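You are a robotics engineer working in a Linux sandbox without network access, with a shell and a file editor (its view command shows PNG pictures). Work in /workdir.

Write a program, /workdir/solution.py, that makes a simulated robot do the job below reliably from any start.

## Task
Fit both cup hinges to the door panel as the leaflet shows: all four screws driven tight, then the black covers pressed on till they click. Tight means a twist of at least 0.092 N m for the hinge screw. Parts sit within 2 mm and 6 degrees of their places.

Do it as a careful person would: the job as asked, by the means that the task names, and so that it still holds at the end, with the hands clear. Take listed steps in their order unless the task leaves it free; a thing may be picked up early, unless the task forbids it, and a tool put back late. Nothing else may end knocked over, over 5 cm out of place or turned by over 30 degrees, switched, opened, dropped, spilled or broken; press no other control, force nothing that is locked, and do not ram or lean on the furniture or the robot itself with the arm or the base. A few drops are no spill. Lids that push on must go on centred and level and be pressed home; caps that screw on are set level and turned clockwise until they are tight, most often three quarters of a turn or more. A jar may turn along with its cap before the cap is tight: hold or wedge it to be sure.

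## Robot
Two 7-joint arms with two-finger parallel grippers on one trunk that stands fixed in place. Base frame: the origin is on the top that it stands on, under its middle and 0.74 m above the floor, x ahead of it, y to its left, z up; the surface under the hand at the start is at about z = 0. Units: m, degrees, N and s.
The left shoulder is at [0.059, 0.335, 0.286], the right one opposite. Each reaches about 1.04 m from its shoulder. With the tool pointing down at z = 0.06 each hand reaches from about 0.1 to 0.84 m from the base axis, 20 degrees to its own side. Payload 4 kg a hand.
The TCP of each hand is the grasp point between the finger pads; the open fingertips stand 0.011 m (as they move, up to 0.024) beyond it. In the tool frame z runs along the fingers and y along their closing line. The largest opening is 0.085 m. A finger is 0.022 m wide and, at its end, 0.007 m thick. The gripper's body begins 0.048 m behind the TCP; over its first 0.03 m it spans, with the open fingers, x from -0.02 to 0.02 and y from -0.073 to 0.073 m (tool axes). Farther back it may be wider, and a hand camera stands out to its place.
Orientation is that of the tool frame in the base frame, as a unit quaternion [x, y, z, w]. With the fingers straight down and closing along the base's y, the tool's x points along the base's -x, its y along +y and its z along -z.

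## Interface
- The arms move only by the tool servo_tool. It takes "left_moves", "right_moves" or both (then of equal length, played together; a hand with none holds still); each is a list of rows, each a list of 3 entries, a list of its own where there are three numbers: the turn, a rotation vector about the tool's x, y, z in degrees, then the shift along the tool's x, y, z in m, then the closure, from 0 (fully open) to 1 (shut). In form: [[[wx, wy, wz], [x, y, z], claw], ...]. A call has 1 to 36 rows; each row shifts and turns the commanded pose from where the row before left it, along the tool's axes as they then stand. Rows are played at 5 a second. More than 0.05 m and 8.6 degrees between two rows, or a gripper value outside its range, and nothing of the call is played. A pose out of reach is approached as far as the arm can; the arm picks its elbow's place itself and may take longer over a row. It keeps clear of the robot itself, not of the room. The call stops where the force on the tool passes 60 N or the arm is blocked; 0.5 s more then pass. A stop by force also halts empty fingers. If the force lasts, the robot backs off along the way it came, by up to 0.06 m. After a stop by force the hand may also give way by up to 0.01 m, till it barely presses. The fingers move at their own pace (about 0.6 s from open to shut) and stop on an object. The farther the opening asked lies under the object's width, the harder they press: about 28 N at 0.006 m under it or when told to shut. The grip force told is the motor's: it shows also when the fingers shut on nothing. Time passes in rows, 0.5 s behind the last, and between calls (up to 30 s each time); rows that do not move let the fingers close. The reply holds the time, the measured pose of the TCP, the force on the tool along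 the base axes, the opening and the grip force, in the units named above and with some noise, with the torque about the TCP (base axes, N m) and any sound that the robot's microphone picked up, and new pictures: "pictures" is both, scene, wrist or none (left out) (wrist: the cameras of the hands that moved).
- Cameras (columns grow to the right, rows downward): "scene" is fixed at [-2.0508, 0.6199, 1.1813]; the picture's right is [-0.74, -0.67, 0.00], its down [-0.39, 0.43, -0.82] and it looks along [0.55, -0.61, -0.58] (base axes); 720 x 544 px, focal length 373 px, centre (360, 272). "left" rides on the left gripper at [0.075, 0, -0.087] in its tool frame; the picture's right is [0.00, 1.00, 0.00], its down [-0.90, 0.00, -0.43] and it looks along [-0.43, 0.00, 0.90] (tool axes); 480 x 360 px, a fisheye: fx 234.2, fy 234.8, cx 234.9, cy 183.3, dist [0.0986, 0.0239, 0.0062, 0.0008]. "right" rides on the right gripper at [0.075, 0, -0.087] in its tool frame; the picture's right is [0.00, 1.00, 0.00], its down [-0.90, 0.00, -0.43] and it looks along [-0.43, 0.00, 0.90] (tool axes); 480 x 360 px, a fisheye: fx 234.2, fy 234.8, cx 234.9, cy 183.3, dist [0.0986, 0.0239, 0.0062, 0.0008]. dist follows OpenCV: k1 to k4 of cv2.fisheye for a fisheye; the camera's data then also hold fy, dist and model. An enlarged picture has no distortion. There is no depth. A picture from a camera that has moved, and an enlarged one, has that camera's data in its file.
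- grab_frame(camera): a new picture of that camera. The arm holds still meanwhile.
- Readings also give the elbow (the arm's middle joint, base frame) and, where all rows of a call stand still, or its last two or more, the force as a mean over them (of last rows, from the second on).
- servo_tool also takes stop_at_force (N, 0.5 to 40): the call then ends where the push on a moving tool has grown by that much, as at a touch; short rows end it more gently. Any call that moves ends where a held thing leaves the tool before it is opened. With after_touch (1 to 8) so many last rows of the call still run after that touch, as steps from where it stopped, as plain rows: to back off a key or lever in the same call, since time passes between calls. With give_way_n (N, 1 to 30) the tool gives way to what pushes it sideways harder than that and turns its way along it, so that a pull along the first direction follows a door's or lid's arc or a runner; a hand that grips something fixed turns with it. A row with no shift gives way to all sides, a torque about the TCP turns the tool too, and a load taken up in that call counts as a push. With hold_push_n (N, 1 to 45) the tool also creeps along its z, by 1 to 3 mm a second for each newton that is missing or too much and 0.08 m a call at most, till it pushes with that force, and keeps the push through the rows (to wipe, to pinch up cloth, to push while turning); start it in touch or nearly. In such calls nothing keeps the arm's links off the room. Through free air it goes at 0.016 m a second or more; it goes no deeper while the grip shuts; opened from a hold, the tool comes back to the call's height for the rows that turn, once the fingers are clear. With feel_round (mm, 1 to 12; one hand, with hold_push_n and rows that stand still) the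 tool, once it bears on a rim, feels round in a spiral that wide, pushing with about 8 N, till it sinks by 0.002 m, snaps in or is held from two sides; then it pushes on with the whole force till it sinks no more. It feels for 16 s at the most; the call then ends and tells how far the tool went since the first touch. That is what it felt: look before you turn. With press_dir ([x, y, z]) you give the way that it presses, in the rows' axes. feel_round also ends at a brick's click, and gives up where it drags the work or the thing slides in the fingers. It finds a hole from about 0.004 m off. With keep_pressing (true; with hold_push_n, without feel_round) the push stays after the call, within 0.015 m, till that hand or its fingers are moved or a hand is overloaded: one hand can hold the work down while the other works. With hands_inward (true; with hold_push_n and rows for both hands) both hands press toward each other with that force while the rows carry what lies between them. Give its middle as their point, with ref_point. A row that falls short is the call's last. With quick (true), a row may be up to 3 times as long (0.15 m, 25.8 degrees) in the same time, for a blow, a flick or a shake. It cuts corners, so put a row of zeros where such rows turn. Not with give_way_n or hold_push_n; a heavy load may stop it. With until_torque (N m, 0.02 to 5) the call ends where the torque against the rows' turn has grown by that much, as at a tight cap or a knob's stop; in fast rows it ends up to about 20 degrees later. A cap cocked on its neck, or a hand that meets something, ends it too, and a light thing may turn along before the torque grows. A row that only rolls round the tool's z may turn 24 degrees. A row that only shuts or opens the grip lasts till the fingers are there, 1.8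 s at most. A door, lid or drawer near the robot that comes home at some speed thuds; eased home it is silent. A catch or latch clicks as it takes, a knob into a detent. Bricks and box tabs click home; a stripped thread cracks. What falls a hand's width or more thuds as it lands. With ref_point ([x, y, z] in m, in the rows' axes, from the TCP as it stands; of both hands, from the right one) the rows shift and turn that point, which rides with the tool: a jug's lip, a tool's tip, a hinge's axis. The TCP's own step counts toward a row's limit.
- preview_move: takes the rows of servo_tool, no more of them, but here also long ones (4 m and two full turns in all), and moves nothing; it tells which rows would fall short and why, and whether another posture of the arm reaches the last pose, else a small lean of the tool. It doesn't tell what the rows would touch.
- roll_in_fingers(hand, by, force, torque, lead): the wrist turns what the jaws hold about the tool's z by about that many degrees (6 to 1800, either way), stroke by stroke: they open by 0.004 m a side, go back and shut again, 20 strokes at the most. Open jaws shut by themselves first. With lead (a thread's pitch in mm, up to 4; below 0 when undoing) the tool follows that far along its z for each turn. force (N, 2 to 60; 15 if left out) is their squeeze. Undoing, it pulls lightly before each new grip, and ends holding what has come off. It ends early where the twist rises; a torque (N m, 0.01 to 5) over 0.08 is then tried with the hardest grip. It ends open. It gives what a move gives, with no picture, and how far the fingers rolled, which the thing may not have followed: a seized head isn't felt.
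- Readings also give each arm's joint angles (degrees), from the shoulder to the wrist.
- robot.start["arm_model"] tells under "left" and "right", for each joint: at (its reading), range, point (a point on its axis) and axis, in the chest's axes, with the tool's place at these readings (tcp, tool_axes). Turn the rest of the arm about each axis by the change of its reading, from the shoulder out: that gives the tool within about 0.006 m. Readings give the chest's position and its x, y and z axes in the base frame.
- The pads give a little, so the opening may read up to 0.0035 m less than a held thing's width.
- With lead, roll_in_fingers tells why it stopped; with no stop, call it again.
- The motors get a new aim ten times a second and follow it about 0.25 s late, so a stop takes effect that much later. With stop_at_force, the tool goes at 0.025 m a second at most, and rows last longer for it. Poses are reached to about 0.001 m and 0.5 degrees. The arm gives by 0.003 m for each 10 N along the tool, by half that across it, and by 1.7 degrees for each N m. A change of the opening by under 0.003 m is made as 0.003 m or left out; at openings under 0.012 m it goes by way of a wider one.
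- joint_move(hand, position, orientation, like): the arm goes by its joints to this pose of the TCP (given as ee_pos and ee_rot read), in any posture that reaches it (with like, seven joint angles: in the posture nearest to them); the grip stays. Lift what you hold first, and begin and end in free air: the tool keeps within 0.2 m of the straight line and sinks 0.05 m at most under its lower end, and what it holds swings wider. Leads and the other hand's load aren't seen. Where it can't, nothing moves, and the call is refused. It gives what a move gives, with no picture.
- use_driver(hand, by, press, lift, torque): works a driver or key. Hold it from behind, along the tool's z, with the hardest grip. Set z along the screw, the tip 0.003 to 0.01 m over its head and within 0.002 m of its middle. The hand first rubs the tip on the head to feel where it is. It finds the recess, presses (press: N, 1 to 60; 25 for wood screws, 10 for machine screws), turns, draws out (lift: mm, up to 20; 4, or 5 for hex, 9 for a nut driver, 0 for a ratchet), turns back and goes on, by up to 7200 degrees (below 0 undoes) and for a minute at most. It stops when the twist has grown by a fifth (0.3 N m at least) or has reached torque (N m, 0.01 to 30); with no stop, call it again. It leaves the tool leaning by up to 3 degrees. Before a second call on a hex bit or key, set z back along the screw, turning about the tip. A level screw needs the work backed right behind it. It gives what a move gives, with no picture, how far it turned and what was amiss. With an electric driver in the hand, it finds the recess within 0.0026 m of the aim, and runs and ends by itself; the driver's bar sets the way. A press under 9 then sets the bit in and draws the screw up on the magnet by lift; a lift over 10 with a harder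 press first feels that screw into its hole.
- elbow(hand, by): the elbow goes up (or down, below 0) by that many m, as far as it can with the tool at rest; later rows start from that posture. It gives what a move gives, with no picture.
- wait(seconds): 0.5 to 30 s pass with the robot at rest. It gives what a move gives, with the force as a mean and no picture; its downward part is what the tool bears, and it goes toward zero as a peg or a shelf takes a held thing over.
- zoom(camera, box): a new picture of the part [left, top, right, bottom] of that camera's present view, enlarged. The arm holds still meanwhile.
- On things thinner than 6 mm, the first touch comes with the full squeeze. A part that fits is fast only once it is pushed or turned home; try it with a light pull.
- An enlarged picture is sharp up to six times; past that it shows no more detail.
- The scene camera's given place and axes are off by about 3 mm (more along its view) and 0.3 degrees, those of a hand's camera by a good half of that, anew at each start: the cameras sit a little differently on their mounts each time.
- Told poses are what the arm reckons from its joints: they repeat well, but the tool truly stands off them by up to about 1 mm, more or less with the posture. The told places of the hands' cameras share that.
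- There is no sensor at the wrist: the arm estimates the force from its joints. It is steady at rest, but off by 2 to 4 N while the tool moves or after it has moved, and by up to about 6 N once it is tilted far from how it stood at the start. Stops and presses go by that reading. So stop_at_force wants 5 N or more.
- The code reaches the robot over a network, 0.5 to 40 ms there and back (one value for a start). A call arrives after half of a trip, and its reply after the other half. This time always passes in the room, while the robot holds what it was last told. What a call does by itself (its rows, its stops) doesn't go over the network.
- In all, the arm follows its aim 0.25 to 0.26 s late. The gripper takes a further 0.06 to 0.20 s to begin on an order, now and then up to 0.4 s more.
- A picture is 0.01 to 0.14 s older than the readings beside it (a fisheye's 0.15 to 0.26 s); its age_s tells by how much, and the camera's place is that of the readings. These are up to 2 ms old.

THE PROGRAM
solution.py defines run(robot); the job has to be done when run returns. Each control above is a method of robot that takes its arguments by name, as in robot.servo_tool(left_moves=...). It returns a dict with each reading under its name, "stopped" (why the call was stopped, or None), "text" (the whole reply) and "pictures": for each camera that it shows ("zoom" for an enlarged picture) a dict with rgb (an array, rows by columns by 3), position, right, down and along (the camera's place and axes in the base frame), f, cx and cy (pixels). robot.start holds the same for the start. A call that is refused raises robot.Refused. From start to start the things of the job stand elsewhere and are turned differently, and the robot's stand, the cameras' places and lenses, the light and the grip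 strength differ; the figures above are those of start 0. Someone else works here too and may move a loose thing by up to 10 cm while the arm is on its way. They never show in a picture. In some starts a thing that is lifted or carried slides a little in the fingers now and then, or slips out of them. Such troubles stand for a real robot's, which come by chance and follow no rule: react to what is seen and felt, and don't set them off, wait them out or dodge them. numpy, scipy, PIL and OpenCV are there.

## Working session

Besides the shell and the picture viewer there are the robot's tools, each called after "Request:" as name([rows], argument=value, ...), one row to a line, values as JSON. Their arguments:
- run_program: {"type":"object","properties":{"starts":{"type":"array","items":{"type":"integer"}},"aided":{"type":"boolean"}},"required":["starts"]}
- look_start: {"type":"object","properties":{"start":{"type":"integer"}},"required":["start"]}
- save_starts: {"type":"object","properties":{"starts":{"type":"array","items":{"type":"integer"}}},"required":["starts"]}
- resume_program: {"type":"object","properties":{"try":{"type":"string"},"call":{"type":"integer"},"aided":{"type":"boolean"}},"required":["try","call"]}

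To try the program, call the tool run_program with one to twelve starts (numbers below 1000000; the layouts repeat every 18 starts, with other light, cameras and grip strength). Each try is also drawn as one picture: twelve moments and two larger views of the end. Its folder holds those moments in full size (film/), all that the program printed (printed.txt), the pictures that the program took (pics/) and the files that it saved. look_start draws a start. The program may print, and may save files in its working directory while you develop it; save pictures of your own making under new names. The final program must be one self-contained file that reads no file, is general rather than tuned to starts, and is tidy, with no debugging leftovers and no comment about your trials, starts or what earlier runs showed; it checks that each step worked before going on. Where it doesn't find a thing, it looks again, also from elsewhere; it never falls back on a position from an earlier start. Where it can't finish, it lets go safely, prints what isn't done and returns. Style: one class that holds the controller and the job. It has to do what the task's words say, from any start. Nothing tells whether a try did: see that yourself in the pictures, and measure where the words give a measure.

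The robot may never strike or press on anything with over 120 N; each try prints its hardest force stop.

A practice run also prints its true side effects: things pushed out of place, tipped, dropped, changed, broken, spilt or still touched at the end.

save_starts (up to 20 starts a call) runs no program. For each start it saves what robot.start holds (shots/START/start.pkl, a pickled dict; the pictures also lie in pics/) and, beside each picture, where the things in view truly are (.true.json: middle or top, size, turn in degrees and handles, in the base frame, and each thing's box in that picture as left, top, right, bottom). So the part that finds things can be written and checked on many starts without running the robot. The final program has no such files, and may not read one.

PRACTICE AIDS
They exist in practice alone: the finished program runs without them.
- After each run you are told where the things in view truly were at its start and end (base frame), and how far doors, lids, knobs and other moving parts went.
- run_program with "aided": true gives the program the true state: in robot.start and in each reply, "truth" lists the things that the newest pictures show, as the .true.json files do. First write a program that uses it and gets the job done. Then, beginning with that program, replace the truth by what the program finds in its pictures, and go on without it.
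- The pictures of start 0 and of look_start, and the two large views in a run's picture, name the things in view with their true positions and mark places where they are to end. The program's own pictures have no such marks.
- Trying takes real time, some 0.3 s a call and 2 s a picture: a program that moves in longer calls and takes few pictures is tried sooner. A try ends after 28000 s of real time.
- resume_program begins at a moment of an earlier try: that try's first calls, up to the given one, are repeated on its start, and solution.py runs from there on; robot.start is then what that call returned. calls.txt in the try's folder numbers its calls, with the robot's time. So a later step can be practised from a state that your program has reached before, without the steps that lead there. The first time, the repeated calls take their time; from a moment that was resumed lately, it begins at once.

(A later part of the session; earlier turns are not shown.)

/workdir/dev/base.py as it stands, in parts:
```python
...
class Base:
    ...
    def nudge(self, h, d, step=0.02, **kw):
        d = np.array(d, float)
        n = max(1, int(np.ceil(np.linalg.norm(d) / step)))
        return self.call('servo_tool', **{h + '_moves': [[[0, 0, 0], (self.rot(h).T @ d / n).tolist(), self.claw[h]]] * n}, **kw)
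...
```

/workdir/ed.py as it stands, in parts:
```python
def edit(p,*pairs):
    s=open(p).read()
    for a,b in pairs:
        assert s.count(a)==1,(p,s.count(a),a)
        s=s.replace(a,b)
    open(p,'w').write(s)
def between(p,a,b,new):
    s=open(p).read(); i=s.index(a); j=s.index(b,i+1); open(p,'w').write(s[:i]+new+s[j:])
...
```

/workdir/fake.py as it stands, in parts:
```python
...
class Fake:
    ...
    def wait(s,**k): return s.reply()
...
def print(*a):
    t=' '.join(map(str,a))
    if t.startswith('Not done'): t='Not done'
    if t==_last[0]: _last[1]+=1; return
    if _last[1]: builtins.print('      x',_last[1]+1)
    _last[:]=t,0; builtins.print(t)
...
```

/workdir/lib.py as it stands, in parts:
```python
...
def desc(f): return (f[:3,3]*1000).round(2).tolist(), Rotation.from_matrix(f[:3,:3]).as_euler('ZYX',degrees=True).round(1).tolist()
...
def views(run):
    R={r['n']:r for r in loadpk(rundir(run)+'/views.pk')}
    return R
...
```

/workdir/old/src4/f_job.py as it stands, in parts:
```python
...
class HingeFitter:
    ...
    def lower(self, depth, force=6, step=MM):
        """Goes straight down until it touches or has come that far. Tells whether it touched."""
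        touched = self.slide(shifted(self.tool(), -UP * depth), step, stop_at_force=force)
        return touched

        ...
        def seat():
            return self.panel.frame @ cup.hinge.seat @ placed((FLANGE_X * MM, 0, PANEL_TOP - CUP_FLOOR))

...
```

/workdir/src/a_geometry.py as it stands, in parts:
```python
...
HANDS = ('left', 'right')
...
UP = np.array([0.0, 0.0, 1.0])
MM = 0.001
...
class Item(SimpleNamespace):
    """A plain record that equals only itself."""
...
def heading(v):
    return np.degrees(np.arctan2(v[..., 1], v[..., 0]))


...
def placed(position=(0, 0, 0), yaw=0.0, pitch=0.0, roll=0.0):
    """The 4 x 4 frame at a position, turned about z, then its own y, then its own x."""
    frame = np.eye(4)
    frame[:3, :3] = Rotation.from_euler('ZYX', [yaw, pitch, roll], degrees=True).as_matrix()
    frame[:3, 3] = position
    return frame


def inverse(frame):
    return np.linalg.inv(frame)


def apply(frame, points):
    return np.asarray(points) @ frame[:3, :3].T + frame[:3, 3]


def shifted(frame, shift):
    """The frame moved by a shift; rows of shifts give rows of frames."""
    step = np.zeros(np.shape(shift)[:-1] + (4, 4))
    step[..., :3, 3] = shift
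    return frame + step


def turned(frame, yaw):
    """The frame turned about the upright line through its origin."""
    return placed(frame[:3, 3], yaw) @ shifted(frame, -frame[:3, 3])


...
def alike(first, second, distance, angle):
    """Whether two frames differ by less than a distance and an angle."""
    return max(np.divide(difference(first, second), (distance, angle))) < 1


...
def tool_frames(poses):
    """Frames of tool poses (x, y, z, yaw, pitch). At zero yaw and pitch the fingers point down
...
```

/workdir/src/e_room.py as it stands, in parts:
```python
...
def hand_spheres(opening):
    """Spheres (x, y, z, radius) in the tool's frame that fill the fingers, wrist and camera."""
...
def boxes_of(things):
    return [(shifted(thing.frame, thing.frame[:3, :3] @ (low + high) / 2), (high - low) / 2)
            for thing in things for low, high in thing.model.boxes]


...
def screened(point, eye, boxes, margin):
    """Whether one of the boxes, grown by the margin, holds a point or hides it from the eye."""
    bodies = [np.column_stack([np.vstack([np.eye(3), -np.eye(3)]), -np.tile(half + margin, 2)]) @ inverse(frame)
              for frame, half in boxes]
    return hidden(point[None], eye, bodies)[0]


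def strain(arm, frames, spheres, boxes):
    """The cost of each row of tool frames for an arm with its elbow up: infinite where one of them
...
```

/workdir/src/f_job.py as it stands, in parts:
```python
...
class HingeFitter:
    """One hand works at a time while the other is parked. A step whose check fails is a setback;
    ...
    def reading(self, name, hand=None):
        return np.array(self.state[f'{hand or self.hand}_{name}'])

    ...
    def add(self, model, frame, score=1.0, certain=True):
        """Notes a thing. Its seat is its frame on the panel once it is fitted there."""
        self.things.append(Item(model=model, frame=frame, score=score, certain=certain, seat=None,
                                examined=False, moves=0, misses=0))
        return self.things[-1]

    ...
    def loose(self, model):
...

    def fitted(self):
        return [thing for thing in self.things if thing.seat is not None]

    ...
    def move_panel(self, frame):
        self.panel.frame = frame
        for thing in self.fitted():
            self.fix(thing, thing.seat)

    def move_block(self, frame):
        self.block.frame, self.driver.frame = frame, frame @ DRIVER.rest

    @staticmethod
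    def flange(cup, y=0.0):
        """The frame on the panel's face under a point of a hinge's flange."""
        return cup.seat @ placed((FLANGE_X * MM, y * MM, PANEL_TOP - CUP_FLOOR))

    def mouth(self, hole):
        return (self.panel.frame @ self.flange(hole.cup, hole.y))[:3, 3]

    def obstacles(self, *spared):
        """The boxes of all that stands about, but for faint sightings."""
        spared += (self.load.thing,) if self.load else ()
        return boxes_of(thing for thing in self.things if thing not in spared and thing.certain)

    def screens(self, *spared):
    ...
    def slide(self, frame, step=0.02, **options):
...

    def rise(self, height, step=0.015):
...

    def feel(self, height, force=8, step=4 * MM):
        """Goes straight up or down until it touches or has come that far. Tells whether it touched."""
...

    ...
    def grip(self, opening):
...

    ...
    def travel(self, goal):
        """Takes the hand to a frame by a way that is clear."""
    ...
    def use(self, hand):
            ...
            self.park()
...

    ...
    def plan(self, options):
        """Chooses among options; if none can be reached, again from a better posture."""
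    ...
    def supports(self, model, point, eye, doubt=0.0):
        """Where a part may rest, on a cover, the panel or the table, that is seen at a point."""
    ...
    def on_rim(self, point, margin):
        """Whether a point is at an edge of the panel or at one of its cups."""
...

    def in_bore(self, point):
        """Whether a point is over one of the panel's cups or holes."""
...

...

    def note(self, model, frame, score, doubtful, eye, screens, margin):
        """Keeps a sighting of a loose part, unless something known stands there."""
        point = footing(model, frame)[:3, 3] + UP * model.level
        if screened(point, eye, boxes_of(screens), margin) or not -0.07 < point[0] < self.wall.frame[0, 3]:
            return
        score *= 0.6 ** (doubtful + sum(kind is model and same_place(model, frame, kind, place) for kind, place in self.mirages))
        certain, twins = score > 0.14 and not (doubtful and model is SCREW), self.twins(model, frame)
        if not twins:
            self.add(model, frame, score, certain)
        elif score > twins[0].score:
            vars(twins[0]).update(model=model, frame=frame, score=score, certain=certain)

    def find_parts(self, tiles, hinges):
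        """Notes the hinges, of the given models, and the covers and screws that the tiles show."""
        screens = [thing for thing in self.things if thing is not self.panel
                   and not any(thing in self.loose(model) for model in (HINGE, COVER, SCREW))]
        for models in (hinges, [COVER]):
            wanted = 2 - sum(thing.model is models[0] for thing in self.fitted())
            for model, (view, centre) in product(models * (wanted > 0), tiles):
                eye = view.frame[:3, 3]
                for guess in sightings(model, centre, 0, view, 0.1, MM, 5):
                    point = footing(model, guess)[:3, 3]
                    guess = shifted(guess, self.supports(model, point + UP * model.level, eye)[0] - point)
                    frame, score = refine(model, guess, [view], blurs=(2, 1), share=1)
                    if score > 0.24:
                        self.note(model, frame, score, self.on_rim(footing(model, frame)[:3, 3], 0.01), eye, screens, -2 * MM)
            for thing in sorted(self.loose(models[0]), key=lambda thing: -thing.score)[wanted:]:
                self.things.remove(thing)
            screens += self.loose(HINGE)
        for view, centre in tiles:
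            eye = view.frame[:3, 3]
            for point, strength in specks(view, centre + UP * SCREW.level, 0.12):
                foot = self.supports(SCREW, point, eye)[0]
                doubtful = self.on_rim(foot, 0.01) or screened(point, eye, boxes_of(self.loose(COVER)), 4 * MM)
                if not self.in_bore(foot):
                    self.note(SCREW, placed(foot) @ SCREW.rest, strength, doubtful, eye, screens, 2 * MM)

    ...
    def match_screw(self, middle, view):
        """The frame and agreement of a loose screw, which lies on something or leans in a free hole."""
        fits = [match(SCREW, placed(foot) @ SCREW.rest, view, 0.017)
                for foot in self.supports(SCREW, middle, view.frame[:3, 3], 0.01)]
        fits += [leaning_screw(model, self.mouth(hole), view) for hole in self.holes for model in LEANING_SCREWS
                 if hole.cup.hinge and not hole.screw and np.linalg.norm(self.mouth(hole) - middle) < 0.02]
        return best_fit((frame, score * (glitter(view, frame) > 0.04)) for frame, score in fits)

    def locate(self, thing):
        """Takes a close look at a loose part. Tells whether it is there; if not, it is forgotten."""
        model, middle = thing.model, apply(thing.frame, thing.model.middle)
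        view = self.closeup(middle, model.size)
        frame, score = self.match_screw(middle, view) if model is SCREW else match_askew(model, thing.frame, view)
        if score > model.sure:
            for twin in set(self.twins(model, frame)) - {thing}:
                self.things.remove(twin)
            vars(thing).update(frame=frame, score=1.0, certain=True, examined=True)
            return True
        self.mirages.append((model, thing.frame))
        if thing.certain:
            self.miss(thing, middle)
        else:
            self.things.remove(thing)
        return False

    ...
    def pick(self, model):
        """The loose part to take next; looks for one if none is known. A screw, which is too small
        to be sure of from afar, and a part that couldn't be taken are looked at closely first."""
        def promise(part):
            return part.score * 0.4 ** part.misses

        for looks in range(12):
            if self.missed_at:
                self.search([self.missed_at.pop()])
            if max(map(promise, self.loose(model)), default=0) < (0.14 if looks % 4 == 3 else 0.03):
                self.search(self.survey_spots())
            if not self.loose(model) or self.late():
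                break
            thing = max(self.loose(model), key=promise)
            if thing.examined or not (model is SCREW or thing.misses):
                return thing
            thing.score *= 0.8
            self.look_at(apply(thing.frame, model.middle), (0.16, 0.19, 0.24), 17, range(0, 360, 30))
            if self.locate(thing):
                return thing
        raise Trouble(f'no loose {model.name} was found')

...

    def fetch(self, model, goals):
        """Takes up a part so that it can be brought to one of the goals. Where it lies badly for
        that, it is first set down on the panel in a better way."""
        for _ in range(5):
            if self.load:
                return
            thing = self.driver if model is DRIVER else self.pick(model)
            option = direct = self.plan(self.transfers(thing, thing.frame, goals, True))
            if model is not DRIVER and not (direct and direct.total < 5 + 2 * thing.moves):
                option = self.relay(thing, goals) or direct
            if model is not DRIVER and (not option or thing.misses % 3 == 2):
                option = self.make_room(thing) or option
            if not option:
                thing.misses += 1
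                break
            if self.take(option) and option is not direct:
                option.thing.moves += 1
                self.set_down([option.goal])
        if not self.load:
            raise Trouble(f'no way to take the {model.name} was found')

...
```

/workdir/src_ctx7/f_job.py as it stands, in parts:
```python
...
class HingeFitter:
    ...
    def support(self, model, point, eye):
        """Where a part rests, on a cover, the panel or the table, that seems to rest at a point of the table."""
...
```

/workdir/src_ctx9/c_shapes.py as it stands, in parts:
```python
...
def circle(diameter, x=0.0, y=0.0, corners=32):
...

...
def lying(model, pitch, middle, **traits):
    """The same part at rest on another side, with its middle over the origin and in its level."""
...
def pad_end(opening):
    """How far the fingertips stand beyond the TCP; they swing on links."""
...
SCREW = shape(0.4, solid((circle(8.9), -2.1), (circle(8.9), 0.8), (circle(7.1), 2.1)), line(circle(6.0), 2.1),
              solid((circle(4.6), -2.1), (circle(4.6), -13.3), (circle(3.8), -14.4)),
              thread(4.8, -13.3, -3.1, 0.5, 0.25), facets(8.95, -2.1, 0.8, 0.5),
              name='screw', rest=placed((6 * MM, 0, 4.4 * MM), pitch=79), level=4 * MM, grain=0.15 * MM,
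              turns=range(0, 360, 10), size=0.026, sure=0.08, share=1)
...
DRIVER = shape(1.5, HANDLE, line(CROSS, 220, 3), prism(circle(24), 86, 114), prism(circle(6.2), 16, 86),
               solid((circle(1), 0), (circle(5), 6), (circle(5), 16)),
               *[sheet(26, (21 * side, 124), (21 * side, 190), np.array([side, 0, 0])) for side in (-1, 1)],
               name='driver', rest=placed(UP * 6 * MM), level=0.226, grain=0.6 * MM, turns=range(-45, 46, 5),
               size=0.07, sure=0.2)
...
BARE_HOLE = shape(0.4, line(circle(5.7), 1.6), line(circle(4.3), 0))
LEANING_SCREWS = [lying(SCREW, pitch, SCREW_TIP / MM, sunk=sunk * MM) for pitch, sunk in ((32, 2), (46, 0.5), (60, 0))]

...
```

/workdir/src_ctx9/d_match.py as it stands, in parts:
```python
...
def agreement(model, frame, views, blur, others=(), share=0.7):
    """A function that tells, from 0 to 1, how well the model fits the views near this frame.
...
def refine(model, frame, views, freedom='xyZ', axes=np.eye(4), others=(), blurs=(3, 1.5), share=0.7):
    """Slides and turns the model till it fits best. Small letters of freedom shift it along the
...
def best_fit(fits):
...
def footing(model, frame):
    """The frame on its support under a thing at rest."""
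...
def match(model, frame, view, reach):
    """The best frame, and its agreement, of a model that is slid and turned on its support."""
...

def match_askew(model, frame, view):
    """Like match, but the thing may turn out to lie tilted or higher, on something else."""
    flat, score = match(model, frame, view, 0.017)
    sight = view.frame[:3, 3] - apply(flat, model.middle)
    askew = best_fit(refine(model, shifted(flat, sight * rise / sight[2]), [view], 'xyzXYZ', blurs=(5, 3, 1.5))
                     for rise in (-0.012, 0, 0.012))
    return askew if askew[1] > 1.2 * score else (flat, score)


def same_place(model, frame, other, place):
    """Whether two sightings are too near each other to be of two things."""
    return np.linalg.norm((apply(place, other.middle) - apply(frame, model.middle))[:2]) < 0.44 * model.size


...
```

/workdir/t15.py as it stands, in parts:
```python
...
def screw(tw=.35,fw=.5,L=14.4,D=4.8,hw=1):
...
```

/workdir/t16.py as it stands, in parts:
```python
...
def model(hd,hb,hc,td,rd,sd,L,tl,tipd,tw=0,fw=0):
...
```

```bash
cd /workdir && cat t20.py t21.py t22.py lib.py dev/log.py; cat ed.py
```

```text
from lib import *
import sys
def halves(model,frame,view,blur=1.5):
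    out=[]
    for axis in (0,1):
        for side in (-1,1):
            m=Item(**{**vars(model),'weights':model.weights*(side*(model.points-model.middle)[:,axis]>0)})
            out.append(agreement(m,frame,[view],blur,share=0)(frame))
    return out
rows=[]
for run in sum([RUNS(p) for p in sys.argv[1:]],[]):
    if '104' in run: continue
    R=views(run)
    for f in loadpk(rundir(run)+'/fits.pk'):
        if f['ctx'][-1]=='locate' and f['model'][:5] in('COVER','HINGE'):
            r=R[f['n']]; M=globals()[f['model']]; v=V_(r); mid=apply(f['frame'],M.middle)
            T=[t for t in r['truth'] if t['name']==('hinge cover' if M is COVER else 'cup hinge') and np.linalg.norm(np.array(t['centre'][:2])-mid[:2])<.012]
            g=footing(M,f['frame']); tilt=np.degrees(np.arccos(min(g[2,2],1)))
            rows.append((f['model'][:5]+'L'*(len(f['model'])>5),bool(T),round(f['score'],2),round(min(halves(M,f['frame'],v)),2),round(tilt),round(g[2,3]*1000,1),T and T[0].get('tilt'),run[:3]+run[9:],f['n']))
for k in ('COVER','HINGE','HINGEL'):
    t=[r for r in rows if r[0]==k and r[1]]; print(k,'true',len(t),'lowest score',sorted(r[2] for r in t)[:6],'lowest half',[(r[3],r[2],r[7],r[8]) for r in sorted(t,key=lambda r:r[3])[:6]])
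    print('   askew',[r[2:] for r in t if r[4]>0.5])
    print('   false',[r[2:] for r in rows if r[0]==k and not r[1]])
from lib import *
import sys
def halves(model,frame,view,blur=1):
    return min(agreement(Item(**{**vars(model),'weights':model.weights*(side*(model.points-model.middle)[:,axis]>0)}),frame,[view],blur,share=1)(frame) for axis in (0,1) for side in (-1,1))
for run in sum([RUNS(p) for p in sys.argv[1:]],[]):
    R=views(run); r0=next(r for r in R.values() if r['ctx'][-1]=='locate'); j=job_at(r0,('HINGE','COVER','SCREW'))
    screens=boxes_of(t for t in j.things if t is not j.panel)
    out=[]
    for M,name in ((COVER,'hinge cover'),(HINGE,'cup hinge')):
        T={tuple(t['centre'][:2]) for r in R.values() if r['n']<r0['n'] for t in r['truth'] if t['name']==name}; best={}; false=[]
        for r in R.values():
            if r['n']<r0['n'] and r['ctx'][-1]=='survey' and r['pic'].get('dist') is None:
                v=V_(r); c=ground(v,0,np.array(v.rgb.shape[1::-1])/2); eye=v.frame[:3,3]
                for g in sightings(M,c,0,v,0.1,MM,5):
                    p=footing(M,g)[:3,3]; g=shifted(g,j.supports(M,p+UP*M.level,eye)[0]-p)
                    f,s=refine(M,g,[v],blurs=(2,1),share=1)
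                    if s<.2 or screened(f[:3,3]+UP*M.level,eye,screens,-2*MM): continue
                    h=halves(M,f,v); k=[t for t in T if np.linalg.norm(f[:2,3]-t)<.006]
                    if k: best[k[0]]=max(best.get(k[0],(0,0)),(round(float(s),2),round(float(h),2)))
                    elif not any(np.linalg.norm(f[:2,3]-t)<.025 for t in T): false.append((round(float(s),2),round(float(h),2)))
        out.append(f'{M.name} {list(best.values())} false {max(false,default=0)} {max(false,key=lambda x:x[1],default=0)}')
    print(run[-3:],*out,flush=True)
from lib import *
import sys
ENDS=[lying(SCREW,p,(0,0,z),turns=[0]) for p,z in ((0,2.1),(180,-2.1))]
out=[]
for run in sum([RUNS(p) for p in sys.argv[1:]],[]):
    R=views(run); F={}
    for f in loadpk(rundir(run)+'/fits.pk'):
        if f['ctx'][-1]=='locate' and f['model']=='SCREW' and f['guess'] is not None: F.setdefault(f['n'],[]).append(f)
    for n,fs in list(F.items())[:120]:
        r=R[n]; v=V_(r); ly=max(f['score']*(glitter(v,f['frame'])>.04) for f in fs); j=job_at(r)
        c=ground(v,footing(SCREW,fs[0]['guess'])[2,3]+.004,np.array(v.rgb.shape[1::-1])/2)
        fits=[(k,*match(m,placed(foot)@m.rest,v,.017)) for k,m in enumerate(ENDS) for foot in j.supports(SCREW,c,v.frame[:3,3],0.01)]
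        k,fr,s=max(fits,key=lambda x:x[2])
        T=[t.get('tilt') for t in r['truth'] if t['name']=='hinge screw' and np.linalg.norm(np.array(t['centre'][:2])-fr[:2,3])<.012]
        out.append((round(float(s),2),k,round(float(ly),2),T,bool(j.in_bore(fr[:3,3])),round(float(glitter(v,fr)),2),run[-3:],n))
print('upright',[o for o in out if any(t is not None and (t<10 or t>160) for t in o[3])])
L=[o for o in out if 79 in o[3]]; print('lying',len(L),sorted(L,key=lambda o:o[2]-o[0])[:8])
N=[o for o in out if not o[3]]; print('none',len(N),sorted(N,key=lambda o:-o[0])[:10])
import glob,pickle,time,json,os,sys
for f in sorted(glob.glob('/workdir/src/[a-m]_*.py')): exec(compile(open(f).read(),f,'exec'))
from mont import montage
np.set_printoptions(precision=4,suppress=True,linewidth=170)
HINGE1, HINGE2, HINGE3, HINGE4, HINGE5, HINGE6 = HINGES[1:]
def old(run,n): return as_view(pickle.load(open(glob.glob(f'runs/{run}*/v{n:03d}_*.pkl')[0],'rb'))['pic'])
def draw(view,items,scale=2,others=(),text=''):
    im=cv2.resize(view.rgb[...,::-1],None,fx=scale,fy=scale,interpolation=cv2.INTER_CUBIC)
    for k,(m,f) in enumerate(items):
        p,_,_=outline(m,f,view,others)
        for u in (project(view,apply(f,p))+0.5)*scale-0.5:
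            if abs(u).max()<5000: cv2.circle(im,(int(u[0]*16),int(u[1]*16)),12,(0,255,0),-1,cv2.LINE_AA,4)
    cv2.putText(im,text,(3,14),0,0.5,(0,255,255),1)
    return im
def desc(f): return (f[:3,3]*1000).round(2).tolist(), Rotation.from_matrix(f[:3,:3]).as_euler('ZYX',degrees=True).round(1).tolist()
def rec(run): return pickle.load(open(glob.glob(f'runs/{run}*/views.pkl')[0],'rb'))
def ground(v,z,px=(240,240)):
    d=v.frame[:3,:3]@np.array([*((np.array(px)-v.centre)/v.focus),1]); return v.frame[:3,3]+d*(z-v.frame[2,3])/d[2]
def truth(V,name):
    return list({tuple(t['centre']):t for v in V for t in v['truth'] if t['name'].startswith(name)}.values())
def loadpk(path):
    out=[]
    with open(path,'rb') as f:
        while True:
            try: out.append(pickle.load(f))
            except EOFError: return out
def rundir(run): return sorted(glob.glob(f'/workdir/runs/{run}*'))[0]
def views(run):
    R={r['n']:r for r in loadpk(rundir(run)+'/views.pk')}
    return R
def V_(r,mask=True,load=False):
    front=[(fingers(round(r['opening']/MM)),r['tool'])] if mask else []
    if load and r['load']: front.append((globals()[r['load']],r['tool']@r['hold']))
    return as_view({**r['pic'],'rgb':cv2.imdecode(r['pic']['rgb'],1)[...,::-1]},r['cam'] if 'cam' in r else told_camera(r['pic'])@placed(r['offset']),front)
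RUNS=lambda p:[d[len('/workdir/runs/'):] for d in sorted(glob.glob('/workdir/runs/'+p+'*'))]
def job_at(r,drop=()):
    """A HingeFitter without a robot that knows what the run knew at a view."""
    g=globals()
    j=HingeFitter.__new__(HingeFitter); j.things=[]; j.mirages=[]; j.missed_at=[]; j.load=None; j.setbacks=0
    j.cups=[Item(seat=placed((x*MM,y*MM,CUP_FLOOR)),hinge=None) for x,y in CUPS]; j.holes=[Item(cup=c,y=y,screw=None) for c in j.cups for y in HOLES_Y]
    for m,f,s in r['things']:
        if m in drop and s is None: continue
        t=j.add(g[m],f); t.seat=s
        if m=='PANEL': j.panel=t
        if m=='WALL': j.wall=t
        if m=='HINGE' and s is not None: j.cups[int(s[1,3]>0)].hinge=t
    return j


# ======== development harness (not part of the final program)
import pickle, time, functools, traceback, os
_LOG = open('log.txt', 'w'); _T0 = time.time(); _J = [None]; _N = [0, 0]
TIME_LIMIT = 2600
HINGE1, HINGE2, HINGE3, HINGE4, HINGE5, HINGE6 = HINGES[1:]
def _w(*a):
    t = _J[0].state.get('time', 0) if _J[0] else 0
    _LOG.write('%6.1f c%-4d ' % (t, _N[0]) + ' '.join(str(x) for x in a) + '\n'); _LOG.flush()
def _d(f): return '(%.1f %.1f %.1f|%.1f %.1f %.1f)' % (*(f[:3, 3] * 1000), *Rotation.from_matrix(f[:3, :3]).as_euler('ZYX', degrees=True))
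def _p(f): return '(%.1f %.1f %.1f|%.0f %.0f)' % (*(f[:3, 3] * 1000), *tool_pose(f)[3:])
def _name(m): return next((k for k, v in globals().items() if v is m and k.isupper()), 'joined')
_CTX = []; _QUIET = ('grip', 'choose', 'feel', 'hover', 'travel', 'insert', 'note')
def _wrap(name):
    f = getattr(HingeFitter, name)
    @functools.wraps(f)
    def g(self, *a, **k):
        _J[0] = self; _CTX.append(name); t = time.time()
        if name not in _QUIET: _w('>' * len(_CTX), name, self.hand[0], *[getattr(x, 'name', '') for x in a if isinstance(x, Item)])
        try: r = f(self, *a, **k)
        except Trouble as e:
            if not hasattr(e, 'said'): e.said = 1; _w('!! TROUBLE in', name, ':', e)
            raise
        finally: _CTX.pop()
        if name == 'choose': _w('   choose', len(a[0]), 'finite', sum(o.cost < np.inf for o in a[0]), '->', r and (r.hand, round(r.total, 2), [_p(s[0]) for s in r.stops]), '%.1fs' % (time.time() - t))
        if name == 'travel': _w('   at', self.hand[0], _p(self.tool()), 'J', self.reading('joint angles').round().astype(int).tolist())
        if name in ('feel', 'hover'): _w('  ', name, r, _p(self.tool()), 'F', self.reading('force').tolist(), 'load', self.load and _d(self.tool() @ self.load.hold))
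        if name in ('take', 'locate_load') and self.load: _w('   hold', r, _d(self.load.hold), 'off', _d(inverse(self.load.grasp.hold) @ self.load.hold), 'open', self.reading('opening'), 'grip', self.state.get(self.hand + '_finger_force'))
        if name in ('locate', 'locate_driver', 'locate_screw', 'locate_load', 'take') and not r: _w('!! FALSE from', name)
        if name == 'locate_screw' and r: _w('   screw seat', _d(inverse(self.flange(a[0].cup, a[0].y)) @ a[0].screw.seat))
        if name == 'grip' and a[0] == 0: _w('   shut to', self.reading('opening'), _p(self.tool()))
        if name == 'calibrate': _w('   mount', _d(self.mount[self.hand]))
        if name == 'find_parts':
            for th in self.things[3:]:
                if th.model.name: _w('    thing', _name(th.model), _d(th.frame), round(float(th.score), 2), '?' * (not th.certain), 'fitted' * (th.seat is not None))
        return r
    setattr(HingeFitter, name, g)
for _n in '''grip calibrate park travel choose feel hover insert look_at find find_furnishings find_parts survey search locate locate_driver locate_panel locate_load locate_screw
 fetch take bring set_down put_aside fit_hinge stand_screw drive_screw withdraw return_driver fit_cover release start_afresh let_go press press_from_above'''.split(): _wrap(_n)
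_call0 = HingeFitter.call
def _call(self, name, **k):
    _J[0] = self; r = _call0(self, name, **k); _N[0] += 1
    if name in ('zoom', 'grab_frame'):
        pic = r['pictures']['zoom' if name == 'zoom' else k['camera']]
        _N[1] += 1; tr = [t for t in r.get('truth', []) or []]
        rec = dict(n=_N[1], call=_N[0], ctx=list(_CTX), hand=self.hand, tool=self.tool(), opening=float(self.reading('opening')), cam=self.tool() @ self.mount[self.hand], truth=tr,
                   pic={**pic, 'rgb': cv2.imencode('.jpg', np.ascontiguousarray(np.asarray(pic['rgb'], np.uint8)[..., ::-1]), [cv2.IMWRITE_JPEG_QUALITY, 97, cv2.IMWRITE_JPEG_SAMPLING_FACTOR, cv2.IMWRITE_JPEG_SAMPLING_FACTOR_444])[1]},
                   hold=self.load and self.load.hold.copy(), load=self.load and _name(self.load.thing.model), things=[(_name(t.model), t.frame.copy(), None if t.seat is None else t.seat.copy()) for t in self.things])
        with open('views.pk', 'ab') as f: pickle.dump(rec, f)
        if _CTX and _CTX[-1] not in ('survey', 'search', 'calibrate', 'find'):
            _w('   view', _N[1], [(t['name'].split()[-1], *[round(c * 1000) for c in t['centre']], t.get('yaw'), t.get('tilt')) for t in tr if any(s in t['name'] for s in ('hinge screw', 'cup hinge', 'cover', 'laminated', 'tool block')) or t['name'] == 'electric cross screwdriver'] if tr else '')
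    elif name == 'preview_move':
        if f'{self.hand} hand would fall short' in r: _w('!! preview', r['text'][:200].replace('\n', ' '))
    elif r.get('stopped') or r.get('heard') or name not in ('servo_tool', 'wait') or (_CTX and _CTX[-1] in ('withdraw', 'press')):
        _w('   *', name, 'stop:', (r.get('stopped') or '')[:90], 'heard:', r.get('heard'), 'turned', r.get('turned'), _p(self.tool()), 'F', self.reading('force').tolist(), 'T', self.reading('wrist_torque').tolist(), 'open', self.reading('opening'))
        if name == 'use_driver': _w('   text', r['text'][:100].replace('\n', ' '), {a: b for a, b in r.items() if not a.startswith(('left', 'right', 'chest', 'text', 'pictures', 'truth'))})
    return r
HingeFitter.call = _call
_DEPTH = [0]
def _wrapf(name):
    f = globals()[name]
    def g(*a, **k):
        _DEPTH[0] += 1
        try: r = f(*a, **k)
        finally: _DEPTH[0] -= 1
        if not _DEPTH[0] and _CTX and _CTX[-1] not in ('find_parts',) and r[0] is not None:
            m = _name(a[0]) if isinstance(a[0], Item) else 'ORANGE'
            _w('   fit', 'v%d' % _N[1], name, m, _d(r[0]), '%.2f' % r[1], 'from', _d(a[1]) if isinstance(a[1], np.ndarray) and a[1].shape == (4, 4) else '')
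            with open('fits.pk', 'ab') as o: pickle.dump(dict(n=_N[1], ctx=list(_CTX), model=m, frame=r[0], score=r[1], guess=a[1] if isinstance(a[1], np.ndarray) else None), o)
        return r
    globals()[name] = g
for _n in ('refine', 'match', 'sweep', 'orange_handle', 'best_guess', 'match_askew', 'leaning_screw'): _wrapf(_n)
_glitter0 = glitter
def glitter(*a):
    r = _glitter0(*a); _w('   glitter %.3f' % r); return r
_run0 = run
def run(robot):
    try: _run0(robot)
    except Exception: _w(traceback.format_exc()); print(traceback.format_exc()[-120:])
    _w('END real', round(time.time() - _T0), 'cpu', round(time.process_time()))
    print('sim', _J[0].state.get('time'), 'real', round(time.time() - _T0), 'calls', _N)
def edit(p,*pairs):
    s=open(p).read()
    for a,b in pairs:
        assert s.count(a)==1,(p,s.count(a),a)
        s=s.replace(a,b)
    open(p,'w').write(s)
def between(p,a,b,new):
    s=open(p).read(); i=s.index(a); j=s.index(b,i+1); open(p,'w').write(s[:i]+new+s[j:])
J='/workdir/src/f_job.py'
```

```bash
cd /workdir && cat src/a_geometry.py src/b_camera.py; cat res.py; cat build.sh; cat fk.sh
```

```text
"""Fits two cup hinges, four screws and two covers to a door panel."""
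from functools import lru_cache
from itertools import groupby, product
from types import SimpleNamespace

import cv2
import numpy as np
from scipy import ndimage, optimize, spatial
from scipy.spatial.transform import Rotation

HANDS = ('left', 'right')
SIDE = {'left': 1.0, 'right': -1.0}
UP = np.array([0.0, 0.0, 1.0])
MM = 0.001
TIME_LIMIT = 5000  # seconds, after which no further step is begun


class Item(SimpleNamespace):
    """A plain record that equals only itself."""
    __eq__, __ne__, __hash__ = object.__eq__, object.__ne__, object.__hash__


class Trouble(Exception):
    """A step went wrong; it may be tried again."""


# ---------------------------------------------------------------- geometry

def unit(v):
    return v / np.maximum(np.linalg.norm(v, axis=-1, keepdims=True), 1e-12)


def wrap(angle):
    return (angle + 180.0) % 360.0 - 180.0


def heading(v):
    return np.degrees(np.arctan2(v[..., 1], v[..., 0]))


def direction(angle):
    return np.array([np.cos(np.radians(angle)), np.sin(np.radians(angle)), 0.0])


def placed(position=(0, 0, 0), yaw=0.0, pitch=0.0, roll=0.0):
    """The 4 x 4 frame at a position, turned about z, then its own y, then its own x."""
    frame = np.eye(4)
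    frame[:3, :3] = Rotation.from_euler('ZYX', [yaw, pitch, roll], degrees=True).as_matrix()
    frame[:3, 3] = position
    return frame


def inverse(frame):
    return np.linalg.inv(frame)


def apply(frame, points):
    return np.asarray(points) @ frame[:3, :3].T + frame[:3, 3]


def shifted(frame, shift):
    """The frame moved by a shift; rows of shifts give rows of frames."""
    step = np.zeros(np.shape(shift)[:-1] + (4, 4))
    step[..., :3, 3] = shift
    return frame + step


def turned(frame, yaw):
    """The frame turned about the upright line through its origin."""
    return placed(frame[:3, 3], yaw) @ shifted(frame, -frame[:3, 3])


def difference(first, second):
    """The distance and the angle between two frames."""
    step = inverse(first) @ second
    return np.linalg.norm(step[:3, 3]), np.degrees(Rotation.from_matrix(step[:3, :3]).magnitude())


def alike(first, second, distance, angle):
    """Whether two frames differ by less than a distance and an angle."""
    return max(np.divide(difference(first, second), (distance, angle))) < 1


def between(first, second, step, turn=7.5):
    """Frames in even steps from after the first up to the second."""
    distance, angle = difference(first, second)
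    twist = Rotation.from_matrix(second[:3, :3] @ first[:3, :3].T).as_rotvec()
    parts = np.linspace(0, 1, int(max(distance / step, angle / turn)) + 2)[1:, None]
    frames = first + parts[..., None] * (second - first)
    frames[:, :3, :3] = Rotation.from_rotvec(parts * twist).as_matrix() @ first[:3, :3]
    return list(frames)


def tool_frames(poses):
    """Frames of tool poses (x, y, z, yaw, pitch). At zero yaw and pitch the fingers point down
    and close along y, and the camera is on the -x side; a positive pitch lifts the camera."""
    poses = np.asarray(poses, float)
    yaw, pitch = np.radians(poses[..., 3]), np.radians(poses[..., 4])
    cy, sy, cp, sp = np.cos(yaw), np.sin(yaw), np.cos(pitch), np.sin(pitch)
    frames = np.zeros(poses.shape[:-1] + (4, 4))
    frames[..., :3, 0] = np.stack([-cy * cp, -sy * cp, sp], -1)
    frames[..., :3, 1] = np.stack([-sy, cy, 0 * cy], -1)
    frames[..., :3, 2] = np.stack([-cy * sp, -sy * sp, -cp], -1)
    frames[..., :3, 3] = poses[..., :3]
    frames[..., 3, 3] = 1
    return frames


def tool_pose(frame):
    """The pose (x, y, z, yaw, pitch) nearest to a tool frame."""
    yaw = heading(frame[:3, 1]) - 90
    pitch = np.degrees(np.arctan2(frame[2, 0], -frame[2, 2]))
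    return np.array([*frame[:3, 3], wrap(yaw), pitch])


# ---------------------------------------------------------------- arm model

def arm_model(start, hand):
    told, chest = start['arm_model'][hand], np.array(start['chest position'])
    axes = np.array(start['chest axes'])
    tool = np.eye(4)
    tool[:3, :3] = (np.array(told['tool_axes']) @ axes).T
    tool[:3, 3] = np.array(told['tcp']) @ axes + chest
    points = np.array(told['point']) @ axes + chest
    lengths = np.linalg.norm(np.diff([*points[1::2], tool[:3, 3]], axis=0), axis=1)
    return Item(at=np.radians(told['at']), limits=np.radians(told['range']), points=points, tool=tool,
                axes=unit(np.array(told['axis']) @ axes), shoulder=points[1], lengths=lengths)


def forward(arm, joints):
    """Tool frames, Jacobians and joint places for rows of joint angles."""
    turn, shift = np.tile(np.eye(3), (len(joints), 1, 1)), np.zeros((len(joints), 3))
    places, axes = [], []
    for point, axis, angle in zip(arm.points, arm.axes, (joints - arm.at).T):
        places.append(turn @ point + shift)
        axes.append(turn @ axis)
        cross = np.cross(np.eye(3), axis)
        angle = angle[:, None, None]
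        turn = turn @ (np.eye(3) + np.sin(angle) * cross + (1 - np.cos(angle)) * (cross @ cross))
        shift = places[-1] - turn @ point
    frames = np.tile(np.eye(4), (len(joints), 1, 1))
    frames[:, :3, :3] = turn @ arm.tool[:3, :3]
    frames[:, :3, 3] = turn @ arm.tool[:3, 3] + shift
    places, axes = np.stack(places, 1), np.stack(axes, 1)
    sweep = np.cross(axes, frames[:, None, :3, 3] - places)
    return frames, np.concatenate([sweep, axes], 2).transpose(0, 2, 1), places


def follow(arm, joints, frames):
    """Predicts how the servo takes the arm along paths (path, step, 4, 4).
    Gives the joint angles, the joint places and the miss at every step."""
    angles, places, misses = [], [], []
    for aim in frames.transpose(1, 0, 2, 3):
        for _ in range(2):
            now, jacobian, place = forward(arm, joints)
            twist = 0.5 * np.cross(now[:, :3, :3], aim[:, :3, :3], axis=1).sum(2)
            error = np.concatenate([aim[:, :3, 3] - now[:, :3, 3], twist], 1)
            square = jacobian @ jacobian.transpose(0, 2, 1) + 1e-4 * np.eye(6)
            step = jacobian.transpose(0, 2, 1) @ np.linalg.solve(square, error[..., None])
            joints = joints + np.clip(step[..., 0], -0.5, 0.5)
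        angles.append(joints)
        places.append(place)
        misses.append(np.linalg.norm(error[:, :3], axis=1))
    return np.stack(angles, 1), np.stack(places, 1), np.stack(misses, 1)


# ---------------------------------------------------------------- pictures

def lens_pixels(lens, slopes):
    """Pixels at which a camera shows the directions (x / z, y / z)."""
    if lens.dist is not None:
        radius = np.maximum(np.linalg.norm(slopes, axis=-1, keepdims=True), 1e-9)
        angle = np.arctan(radius)
        slopes = slopes * angle * np.polyval([*lens.dist[::-1], 1], angle ** 2) / radius
    return slopes * lens.focus + lens.centre


def project(view, points):
    local = (points - view.frame[:3, 3]) @ view.frame[:3, :3]
    return lens_pixels(view, local[..., :2] / np.maximum(local[..., 2:], 1e-4))


def told_camera(picture):
    frame = placed(picture['position'])
    frame[:3, :3] = np.array([picture['right'], picture['down'], picture['along']]).T
    return frame


def as_view(picture, frame, in_front=()):
    """A picture with its lens and the frame of its camera. The pixels that the models in front,
    given as (model, frame), take up are marked as blind."""
    view = Item(rgb=np.ascontiguousarray(picture['rgb'], np.uint8), frame=frame,
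                focus=np.array([picture['f'], picture.get('fy', picture['f'])]),
                centre=np.array([picture['cx'], picture['cy']]), dist=picture.get('dist'), fields={})
    view.blind = np.zeros(view.rgb.shape[:2], np.uint8)
    for model, place in in_front:
        for corners in model.corners:
            pixels = np.clip(project(view, apply(place, corners)), -2e4, 2e4)
            cv2.fillConvexPoly(view.blind, cv2.convexHull(pixels.astype(np.int32)), 1)
    view.blind = cv2.dilate(view.blind, np.ones((11, 11), np.uint8))
    return view
# res.py RUNPREFIX : troubles per run
import sys,glob,re,collections
for d in sorted(glob.glob('/workdir/runs/'+sys.argv[1]+'*')):
    L=open(d+'/log.txt').read().split('\n'); out=[]
    for l in L:
        if '!! TROUBLE' in l or 'Traceback' in l or '!! preview' in l or 'press_from_above' in l: out.append(l.split()[0].split('.')[0]+':'+re.sub(r'.*(TROUBLE in|!!|>) ?','',l).replace('the ','')[:48])
    print(d[-10:],L[-2].split()[0],'FALSE',sum('FALSE from locate' in l for l in L),'grip',max(map(float,re.findall(r'grip ([\d.]+)',' '.join(L))),default=0),'|',' | '.join(out[:14]),'...%d'%len(out) if len(out)>14 else '')
#!/bin/bash
cd /workdir && cat src/[a-z]_*.py "$@" > solution.py && python -c "import ast;ast.parse(open('solution.py').read())" && wc -l solution.py
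#!/bin/bash
cd /workdir; ./build.sh dev/log.py >/dev/null
timeout 570 python fake.py 0 1 2 3 4 5 6 7 8 > /tmp/f1.txt 2>&1 & timeout 570 python fake.py 9 10 11 12 13 14 15 16 17 > /tmp/f2.txt 2>&1; wait; cat /tmp/f1.txt /tmp/f2.txt | cut -c1-160
```

```bash
cd /workdir && cp -r src src_ctx10 && python - <<'E'
from ed import *
D='/workdir/src/d_match.py'
between(D,'def match_askew','def same_place','''def all_round(model, frame, score, view):
    """A fit whose agreement is cut down if one half of the model finds little support."""
    halves = [Item(**{**vars(model), 'weights': model.weights * (side * offsets > 0)})
              for offsets in (model.points - model.middle).T[:2] for side in (-1, 1)]
    return frame, min(score, *[2 * agreement(half, frame, [view], 1.5, share=0)(frame) for half in halves])


def match_askew(model, frame, view):
    """Like match, but the thing may turn out to lie tilted or higher, on something else."""
    flat, score = all_round(model, *match(model, frame, view, 0.017), view)
    pivot, sight = placed(model.middle), view.frame[:3, 3] - apply(flat, model.middle)
    starts = [(rise, np.eye(4)) for rise in (-0.012, 0, 0.012)]
    starts += [(rise, placed(pitch=pitch, roll=roll)) for rise in (-0.008, 0.008) for pitch, roll in circle(50, corners=4)
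               if score < 1.3 * model.sure]
    guesses = [shifted(flat @ pivot @ tilt @ inverse(pivot), sight * rise / sight[2]) for rise, tilt in starts]
    askew, better = best_fit(all_round(model, *refine(model, guess, [view], 'xyzXYZ', blurs=(5, 3, 1.5)), view)
                             for guess in guesses)
    if better < 1.2 * score or alike(flat, askew, 5 * MM, 8):
        return flat, max(score, better)
    return shifted(askew, sight * max(-apply(askew, model.points)[:, 2].min(), 0) / sight[2]), better


''')
edit('/workdir/src/c_shapes.py',("LEANING_SCREWS = [","UPRIGHT_SCREWS = [lying(SCREW, pitch, (0, 0, z), turns=[0]) for pitch, z in ((0, 2.1), (180, -2.1))]\nLEANING_SCREWS = ["))
edit(J,
('''    def fitted(self):
''','''    @staticmethod
    def promise(part):
        return part.score * 0.4 ** part.misses

    def fitted(self):
'''),
('''        def promise(part):
            return part.score * 0.4 ** part.misses

''',''),
("max(map(promise, ","max(map(self.promise, "),
("key=promise)","key=self.promise)"),
("sorted(self.loose(models[0]), key=lambda thing: -thing.score)[wanted:]","sorted(self.loose(models[0]), key=self.promise, reverse=True)[wanted:]"),
('''    def note(self, model, frame, score, doubtful, eye, screens, margin):
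        """Keeps a sighting of a loose part, unless something known stands there."""
        point = footing(model, frame)[:3, 3] + UP * model.level
        if screened(point, eye, boxes_of(screens), margin) or not -0.07 < point[0] < self.wall.frame[0, 3]:
            return
''','''    def is_fitted(self, model, frame):
        """Whether a sighting is of a part that is fitted already."""
        return any(thing.model.name == model.name and same_place(model, frame, thing.model, thing.frame)
                   for thing in self.fitted())

    def note(self, model, frame, score, doubtful, eye, screens, margin):
        """Keeps a sighting of a loose part, unless something known stands there."""
        point = footing(model, frame)[:3, 3] + UP * model.level
        if (screened(point, eye, boxes_of(screens), margin) or self.is_fitted(model, frame)
                or not -0.07 < point[0] < self.wall.frame[0, 3]):
            return
'''),
('''                        self.note(model, frame, score, self.on_rim(footing(model, frame)[:3, 3], 0.01), eye, screens, -2 * MM)
''','''                        doubtful = self.on_rim(footing(model, frame)[:3, 3], 0.01)
                        self.note(model, frame, max(all_round(model, frame, score, view)[1], 0.15), doubtful, eye, screens, -2 * MM)
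'''),
('''        """The frame and agreement of a loose screw, which lies on something or leans in a free hole."""
        fits = [match(SCREW, placed(foot) @ SCREW.rest, view, 0.017)
                for foot in self.supports(SCREW, middle, view.frame[:3, 3], 0.01)]
''','''        """The frame and agreement of a loose screw. It lies on something, leans in a free hole,
        or has come to stand on one of its ends."""
        feet = self.supports(SCREW, middle, view.frame[:3, 3], 0.01)
        fits = [match(SCREW, placed(foot) @ SCREW.rest, view, 0.017) for foot in feet]
        upright = [match(model, placed(foot) @ model.rest, view, 0.017) for foot in feet for model in UPRIGHT_SCREWS]
        fits += [(frame, 0.85 * score) for frame, score in upright if score > 0.24 and not self.in_bore(frame[:3, 3])]
'''),
("        if score > model.sure:\n            for twin","        if score > model.sure and not self.is_fitted(model, frame):\n            for twin"),
('''            thing = self.driver if model is DRIVER else self.pick(model)
''','''            thing = self.driver if model is DRIVER else self.pick(model)
            if model is SCREW and (abs(thing.frame[2, 2]) > 0.99 or thing.misses % 4 == 3):
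                self.nudge(thing)
                continue
'''),
('''                thing.misses += 1
                break
''','''                thing.misses, thing.examined = thing.misses + 1, False
                break
'''),
('''    def fetch(self, model, goals):
''','''    def nudge(self, screw):
        """Gives a screw a short push with the shut fingers, to make it lie otherwise."""
        points, spheres, options = apply(screw.frame, SCREW.points), hand_spheres(0), []
        height = (points[:, 2].min() + 2 * points[:, 2].max()) / 3 + pad_end(0)
        for hand, yaw, side in product(HANDS, range(0, 360, 30), (-1, 1)):
            frame = tool_frames([*apply(screw.frame, SCREW.middle)[:2], height, yaw, 0])
            way = shifted(frame, side * np.outer((-24, -24, -8, 4, 16), frame[:3, 1] * MM) + np.outer((1, 0, 0, 0, 0), UP * 0.03))
            cost = strain(self.arms[hand], way[None], spheres, self.obstacles(screw))[0]
            options += [Item(hand=hand, cost=cost, way=way, stops=[(way[0], spheres, self.obstacles())])] * bool(cost < np.inf)
        screw.misses, screw.examined = screw.misses + 1, False
        option = self.plan(options)
        if option:
            self.use(option.hand)
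            self.grip(0)
            self.travel(option.way[0])
            if not self.feel(-0.03):
                self.slide(option.way[3], 3 * MM, stop_at_force=8)
            self.rise(0.03)
            self.grip(0.03)

    def fetch(self, model, goals):
'''))
E
sed -i 's/ fetch take bring/ fetch nudge take bring/' dev/log.py
cat > mkres.py <<'E'
# mkres.py RUN CALL : writes dev/resume.py that restores what the run knew at that call (no load held)
from lib import *
import base64
R=[r for r in views(sys.argv[1]).values() if r['call']<=int(sys.argv[2])]; r=R[-1]
mount={q['hand']:inverse(q['tool'])@q['cam'] for q in R}
things=[(m,f.tolist(),None if s is None else s.tolist()) for m,f,s in r['things']]
open('dev/resume.py','w').write(f'''

_THINGS={things!r}
_MOUNT={ {k:v.tolist() for k,v in mount.items()}!r}
_LENS={ {q['hand']:{k:(v.tolist() if hasattr(v,'tolist') else v) for k,v in q['pic'].items() if k!='rgb'} for q in R if q['pic'].get('dist') is not None}!r}
_init0=HingeFitter.__init__
def _init(self,robot):
    start=dict(robot.start)
    if 'arm_model' not in start or 'left_ee_pos' not in start: start={{**start,**robot.wait(seconds=0.5)}}
    start['pictures']={{h:robot.grab_frame(camera=h)['pictures'][h] for h in HANDS}}
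    class P:
        def __getattr__(s,k): return start if k=='start' else getattr(robot,k)
    _init0(self,P())
    self.mount={{k:np.array(v) for k,v in _MOUNT.items()}}; self.hand={r['hand']!r}; self.awake=True; self.things=[]
    for h in HANDS: self.claw[h]=float(np.clip(1-self.reading('opening',h)/0.085,0,1))
    for m,f,s in _THINGS:
        t=self.add(globals()[m],np.array(f),0.3); t.seat=None if s is None else np.array(s)
        if m in('STAND','WALL','UNSEEN','PANEL','DRIVER','BLOCK'): setattr(self,m.lower(),t)
        if s is not None:
            cup=self.cups[int(t.seat[1,3]>0)]
            if m=='HINGE': cup.hinge=t; cup.seat=turned(cup.seat,heading(t.seat[:3,0]))
            if m=='COVER': cup.cover=t
            if m=='SCREW':
                hole=min(self.holes,key=lambda h:abs(self.flange(h.cup,h.y)[1,3]-t.seat[1,3])); hole.screw=t; hole.tight=hole.driven=t.seat[2,3]<0.024
    _J[0]=self
    {sys.argv[3] if len(sys.argv)>3 else 'pass'}
HingeFitter.__init__=_init
''')
print([(m,desc(f),s is not None) for m,f,s in r['things'] if m[:5] in('HINGE','COVER','SCREW')],r['hand'],r['load'],r['call'])
E
grep -n "slipped" -B3 -A12 runs/037_start111/log.txt | cut -c1-170 | head -60; ls runs | tail -3; ls dev
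```

```text
167- 248.6 c131  >>>> bring r
168- 248.6 c131     choose 1 finite 1 -> ('right', np.float64(0.81), ['(398.6 154.2 75.1|120 -20)']) 0.2s
169- 252.1 c134     * servo_tool stop: stopped in row 8 (right hand): the held thing left the tool; the commanded pose is now the heard: None turned None (222.1 85.7 81.5
170: 253.3 c135  !! TROUBLE in travel : the screw slipped out of the fingers
171- 253.3 c135  > stand_screw r the right screw of the right hinge
172- 253.3 c135  >> fetch r screw
173- 253.3 c135  >>> search r
174- 256.8 c136     feel False (222.3 85.9 131.4|-134 -20) F [-0.1, -3.2, -0.4] load None
175- 256.8 c136  >>>> look_at r
176- 256.8 c136     choose 92 finite 92 -> ('right', np.float64(0.49), ['(221.2 24.4 317.4|-90 8)']) 0.4s
177- 259.7 c138     at r (221.2 24.6 317.9|-90 8) J [42, 7, -23, 98, 0, 68, 25]
178- 261.4 c145  >>>> find_parts r
179- 261.4 c145      thing PANEL (391.1 68.7 0.0|-9.3 0.0 0.0) 1.0  
180- 261.4 c145      thing DRIVER (430.8 281.0 6.0|0.0 0.0 0.0) 1.0  
181- 261.4 c145      thing BLOCK (430.8 281.0 0.0|0.0 0.0 0.0) 1.0  
182- 261.4 c145      thing HINGE (480.7 140.2 6.5|-9.4 3.0 -0.0) 1.0  fitted
--
330- 485.1 c268  >>>> bring l
331- 485.1 c268     choose 1 finite 1 -> ('left', np.float64(0.57), ['(400.6 154.7 74.0|120 0)']) 0.4s
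332- 487.0 c270     * servo_tool stop: stopped in row 7 (left hand): the held thing left the tool; the commanded pose is now the  heard: None turned None (392.3 110.6 73.
333: 488.1 c271  !! TROUBLE in travel : the screw slipped out of the fingers
334- 488.1 c271  > stand_screw l the left screw of the right hinge
335- 488.1 c271  >> fetch l screw
336- 488.1 c271  >>> search l
337- 491.6 c272     feel False (392.5 111.0 123.2|106 0) F [-0.7, 0.7, -0.8] load None
338- 491.6 c272  >>>> look_at l
339- 491.6 c272     choose 88 finite 88 -> ('left', np.float64(0.44), ['(329.8 112.0 312.2|-180 8)']) 0.2s
340- 496.3 c275     at l (328.9 111.9 311.8|180 8) J [56, 1, 13, 105, 6, 68, -45]
341- 498.2 c282  >>>> find_parts l
342- 498.2 c282      thing PANEL (393.2 69.8 0.4|-9.0 0.0 0.0) 1.0  
343- 498.2 c282      thing DRIVER (430.8 281.0 6.0|0.0 0.0 0.0) 1.0  
344- 498.2 c282      thing BLOCK (430.8 281.0 0.0|0.0 0.0 0.0) 1.0  
345- 498.2 c282      thing HINGE (482.5 141.7 6.9|-9.1 3.0 0.0) 1.0  fitted
--
428- 607.8 c349     feel False (394.4 63.9 45.6|-48 0) F [-1.0, -3.3, 0.0] load None
429- 610.5 c351     shut to 0.009 (394.8 64.3 43.3|-48 0)
430- 612.0 c352     * servo_tool stop: stopped in row 6 (right hand): the held thing left the tool; the commanded pose is now the heard: None turned None (395.0 63.8 73.0
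431: 613.1 c353  !! TROUBLE in take : the screw slipped out of the fingers
432- 613.1 c353  > stand_screw r the right screw of the left hinge
433- 613.1 c353  >> fetch r screw
434- 613.1 c353  >>> search r
435- 616.6 c354     feel False (395.3 63.9 122.9|-48 0) F [-1.2, -2.4, 1.2] load None
436- 616.6 c354  >>>> look_at r
437- 616.6 c354     choose 83 finite 83 -> ('right', np.float64(0.9), ['(394.0 70.0 323.2|-90 -4)']) 0.3s
438- 621.0 c357     at r (393.3 69.7 323.3|-90 -4) J [68, 33, 32, 61, -14, 92, 50]
439- 623.1 c364  >>>> find_parts r
440- 623.1 c364      thing PANEL (393.8 68.2 -0.0|-8.9 0.0 0.0) 1.0  
441- 623.1 c364      thing DRIVER (430.8 281.0 6.0|0.0 0.0 0.0) 1.0  
442- 623.1 c364      thing BLOCK (430.8 281.0 0.0|0.0 0.0 0.0) 1.0  
443- 623.1 c364      thing HINGE (482.9 140.2 6.4|-9.1 3.0 0.0) 1.0  fitted
--
611- 843.1 c503     fit v105 refine joined (392.0 69.6 1.1|-9.1 0.0 0.0) 0.50 from (393.7 70.0 0.0|-8.8 0.0 0.0)
612- 843.1 c503     fit v105 refine joined (391.9 71.1 0.5|-9.8 0.0 0.0) 0.53 from (393.0 69.8 0.5|-8.8 0.0 0.0)
613- 848.1 c505     feel False (462.5 167.5 54.2|-10 -17) F [-0.6, -2.9, 1.9] load (476.8 165.6 36.6|-10.1 -0.2 0.1)
614: 850.4 c507  !! TROUBLE in hover : the screw slipped out of the fingers
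615- 850.4 c507  > stand_screw r the left screw of the left hinge
616- 850.4 c507  >> look_at r
617- 850.4 c507     choose 51 finite 51 -> ('right', np.float64(2.79), ['(481.7 161.8 126.0|-30 -18)']) 0.3s
618- 853.7 c510     at r (481.5 162.2 126.2|-30 -18) J [53, 55, -12, 56, 30, 72, 80]
619- 853.7 c510  >> locate_panel r
037_start121
037_start122
037_start123
base.py
c1.py
c2.py
c3.py
e1.py
e10.py
e2.py
e3.py
e4.py
e5.py
e6.py
e7.py
e8.py
e9.py
log.py
p1.py
s1.py
s2.py
x1.py
x2.py
```

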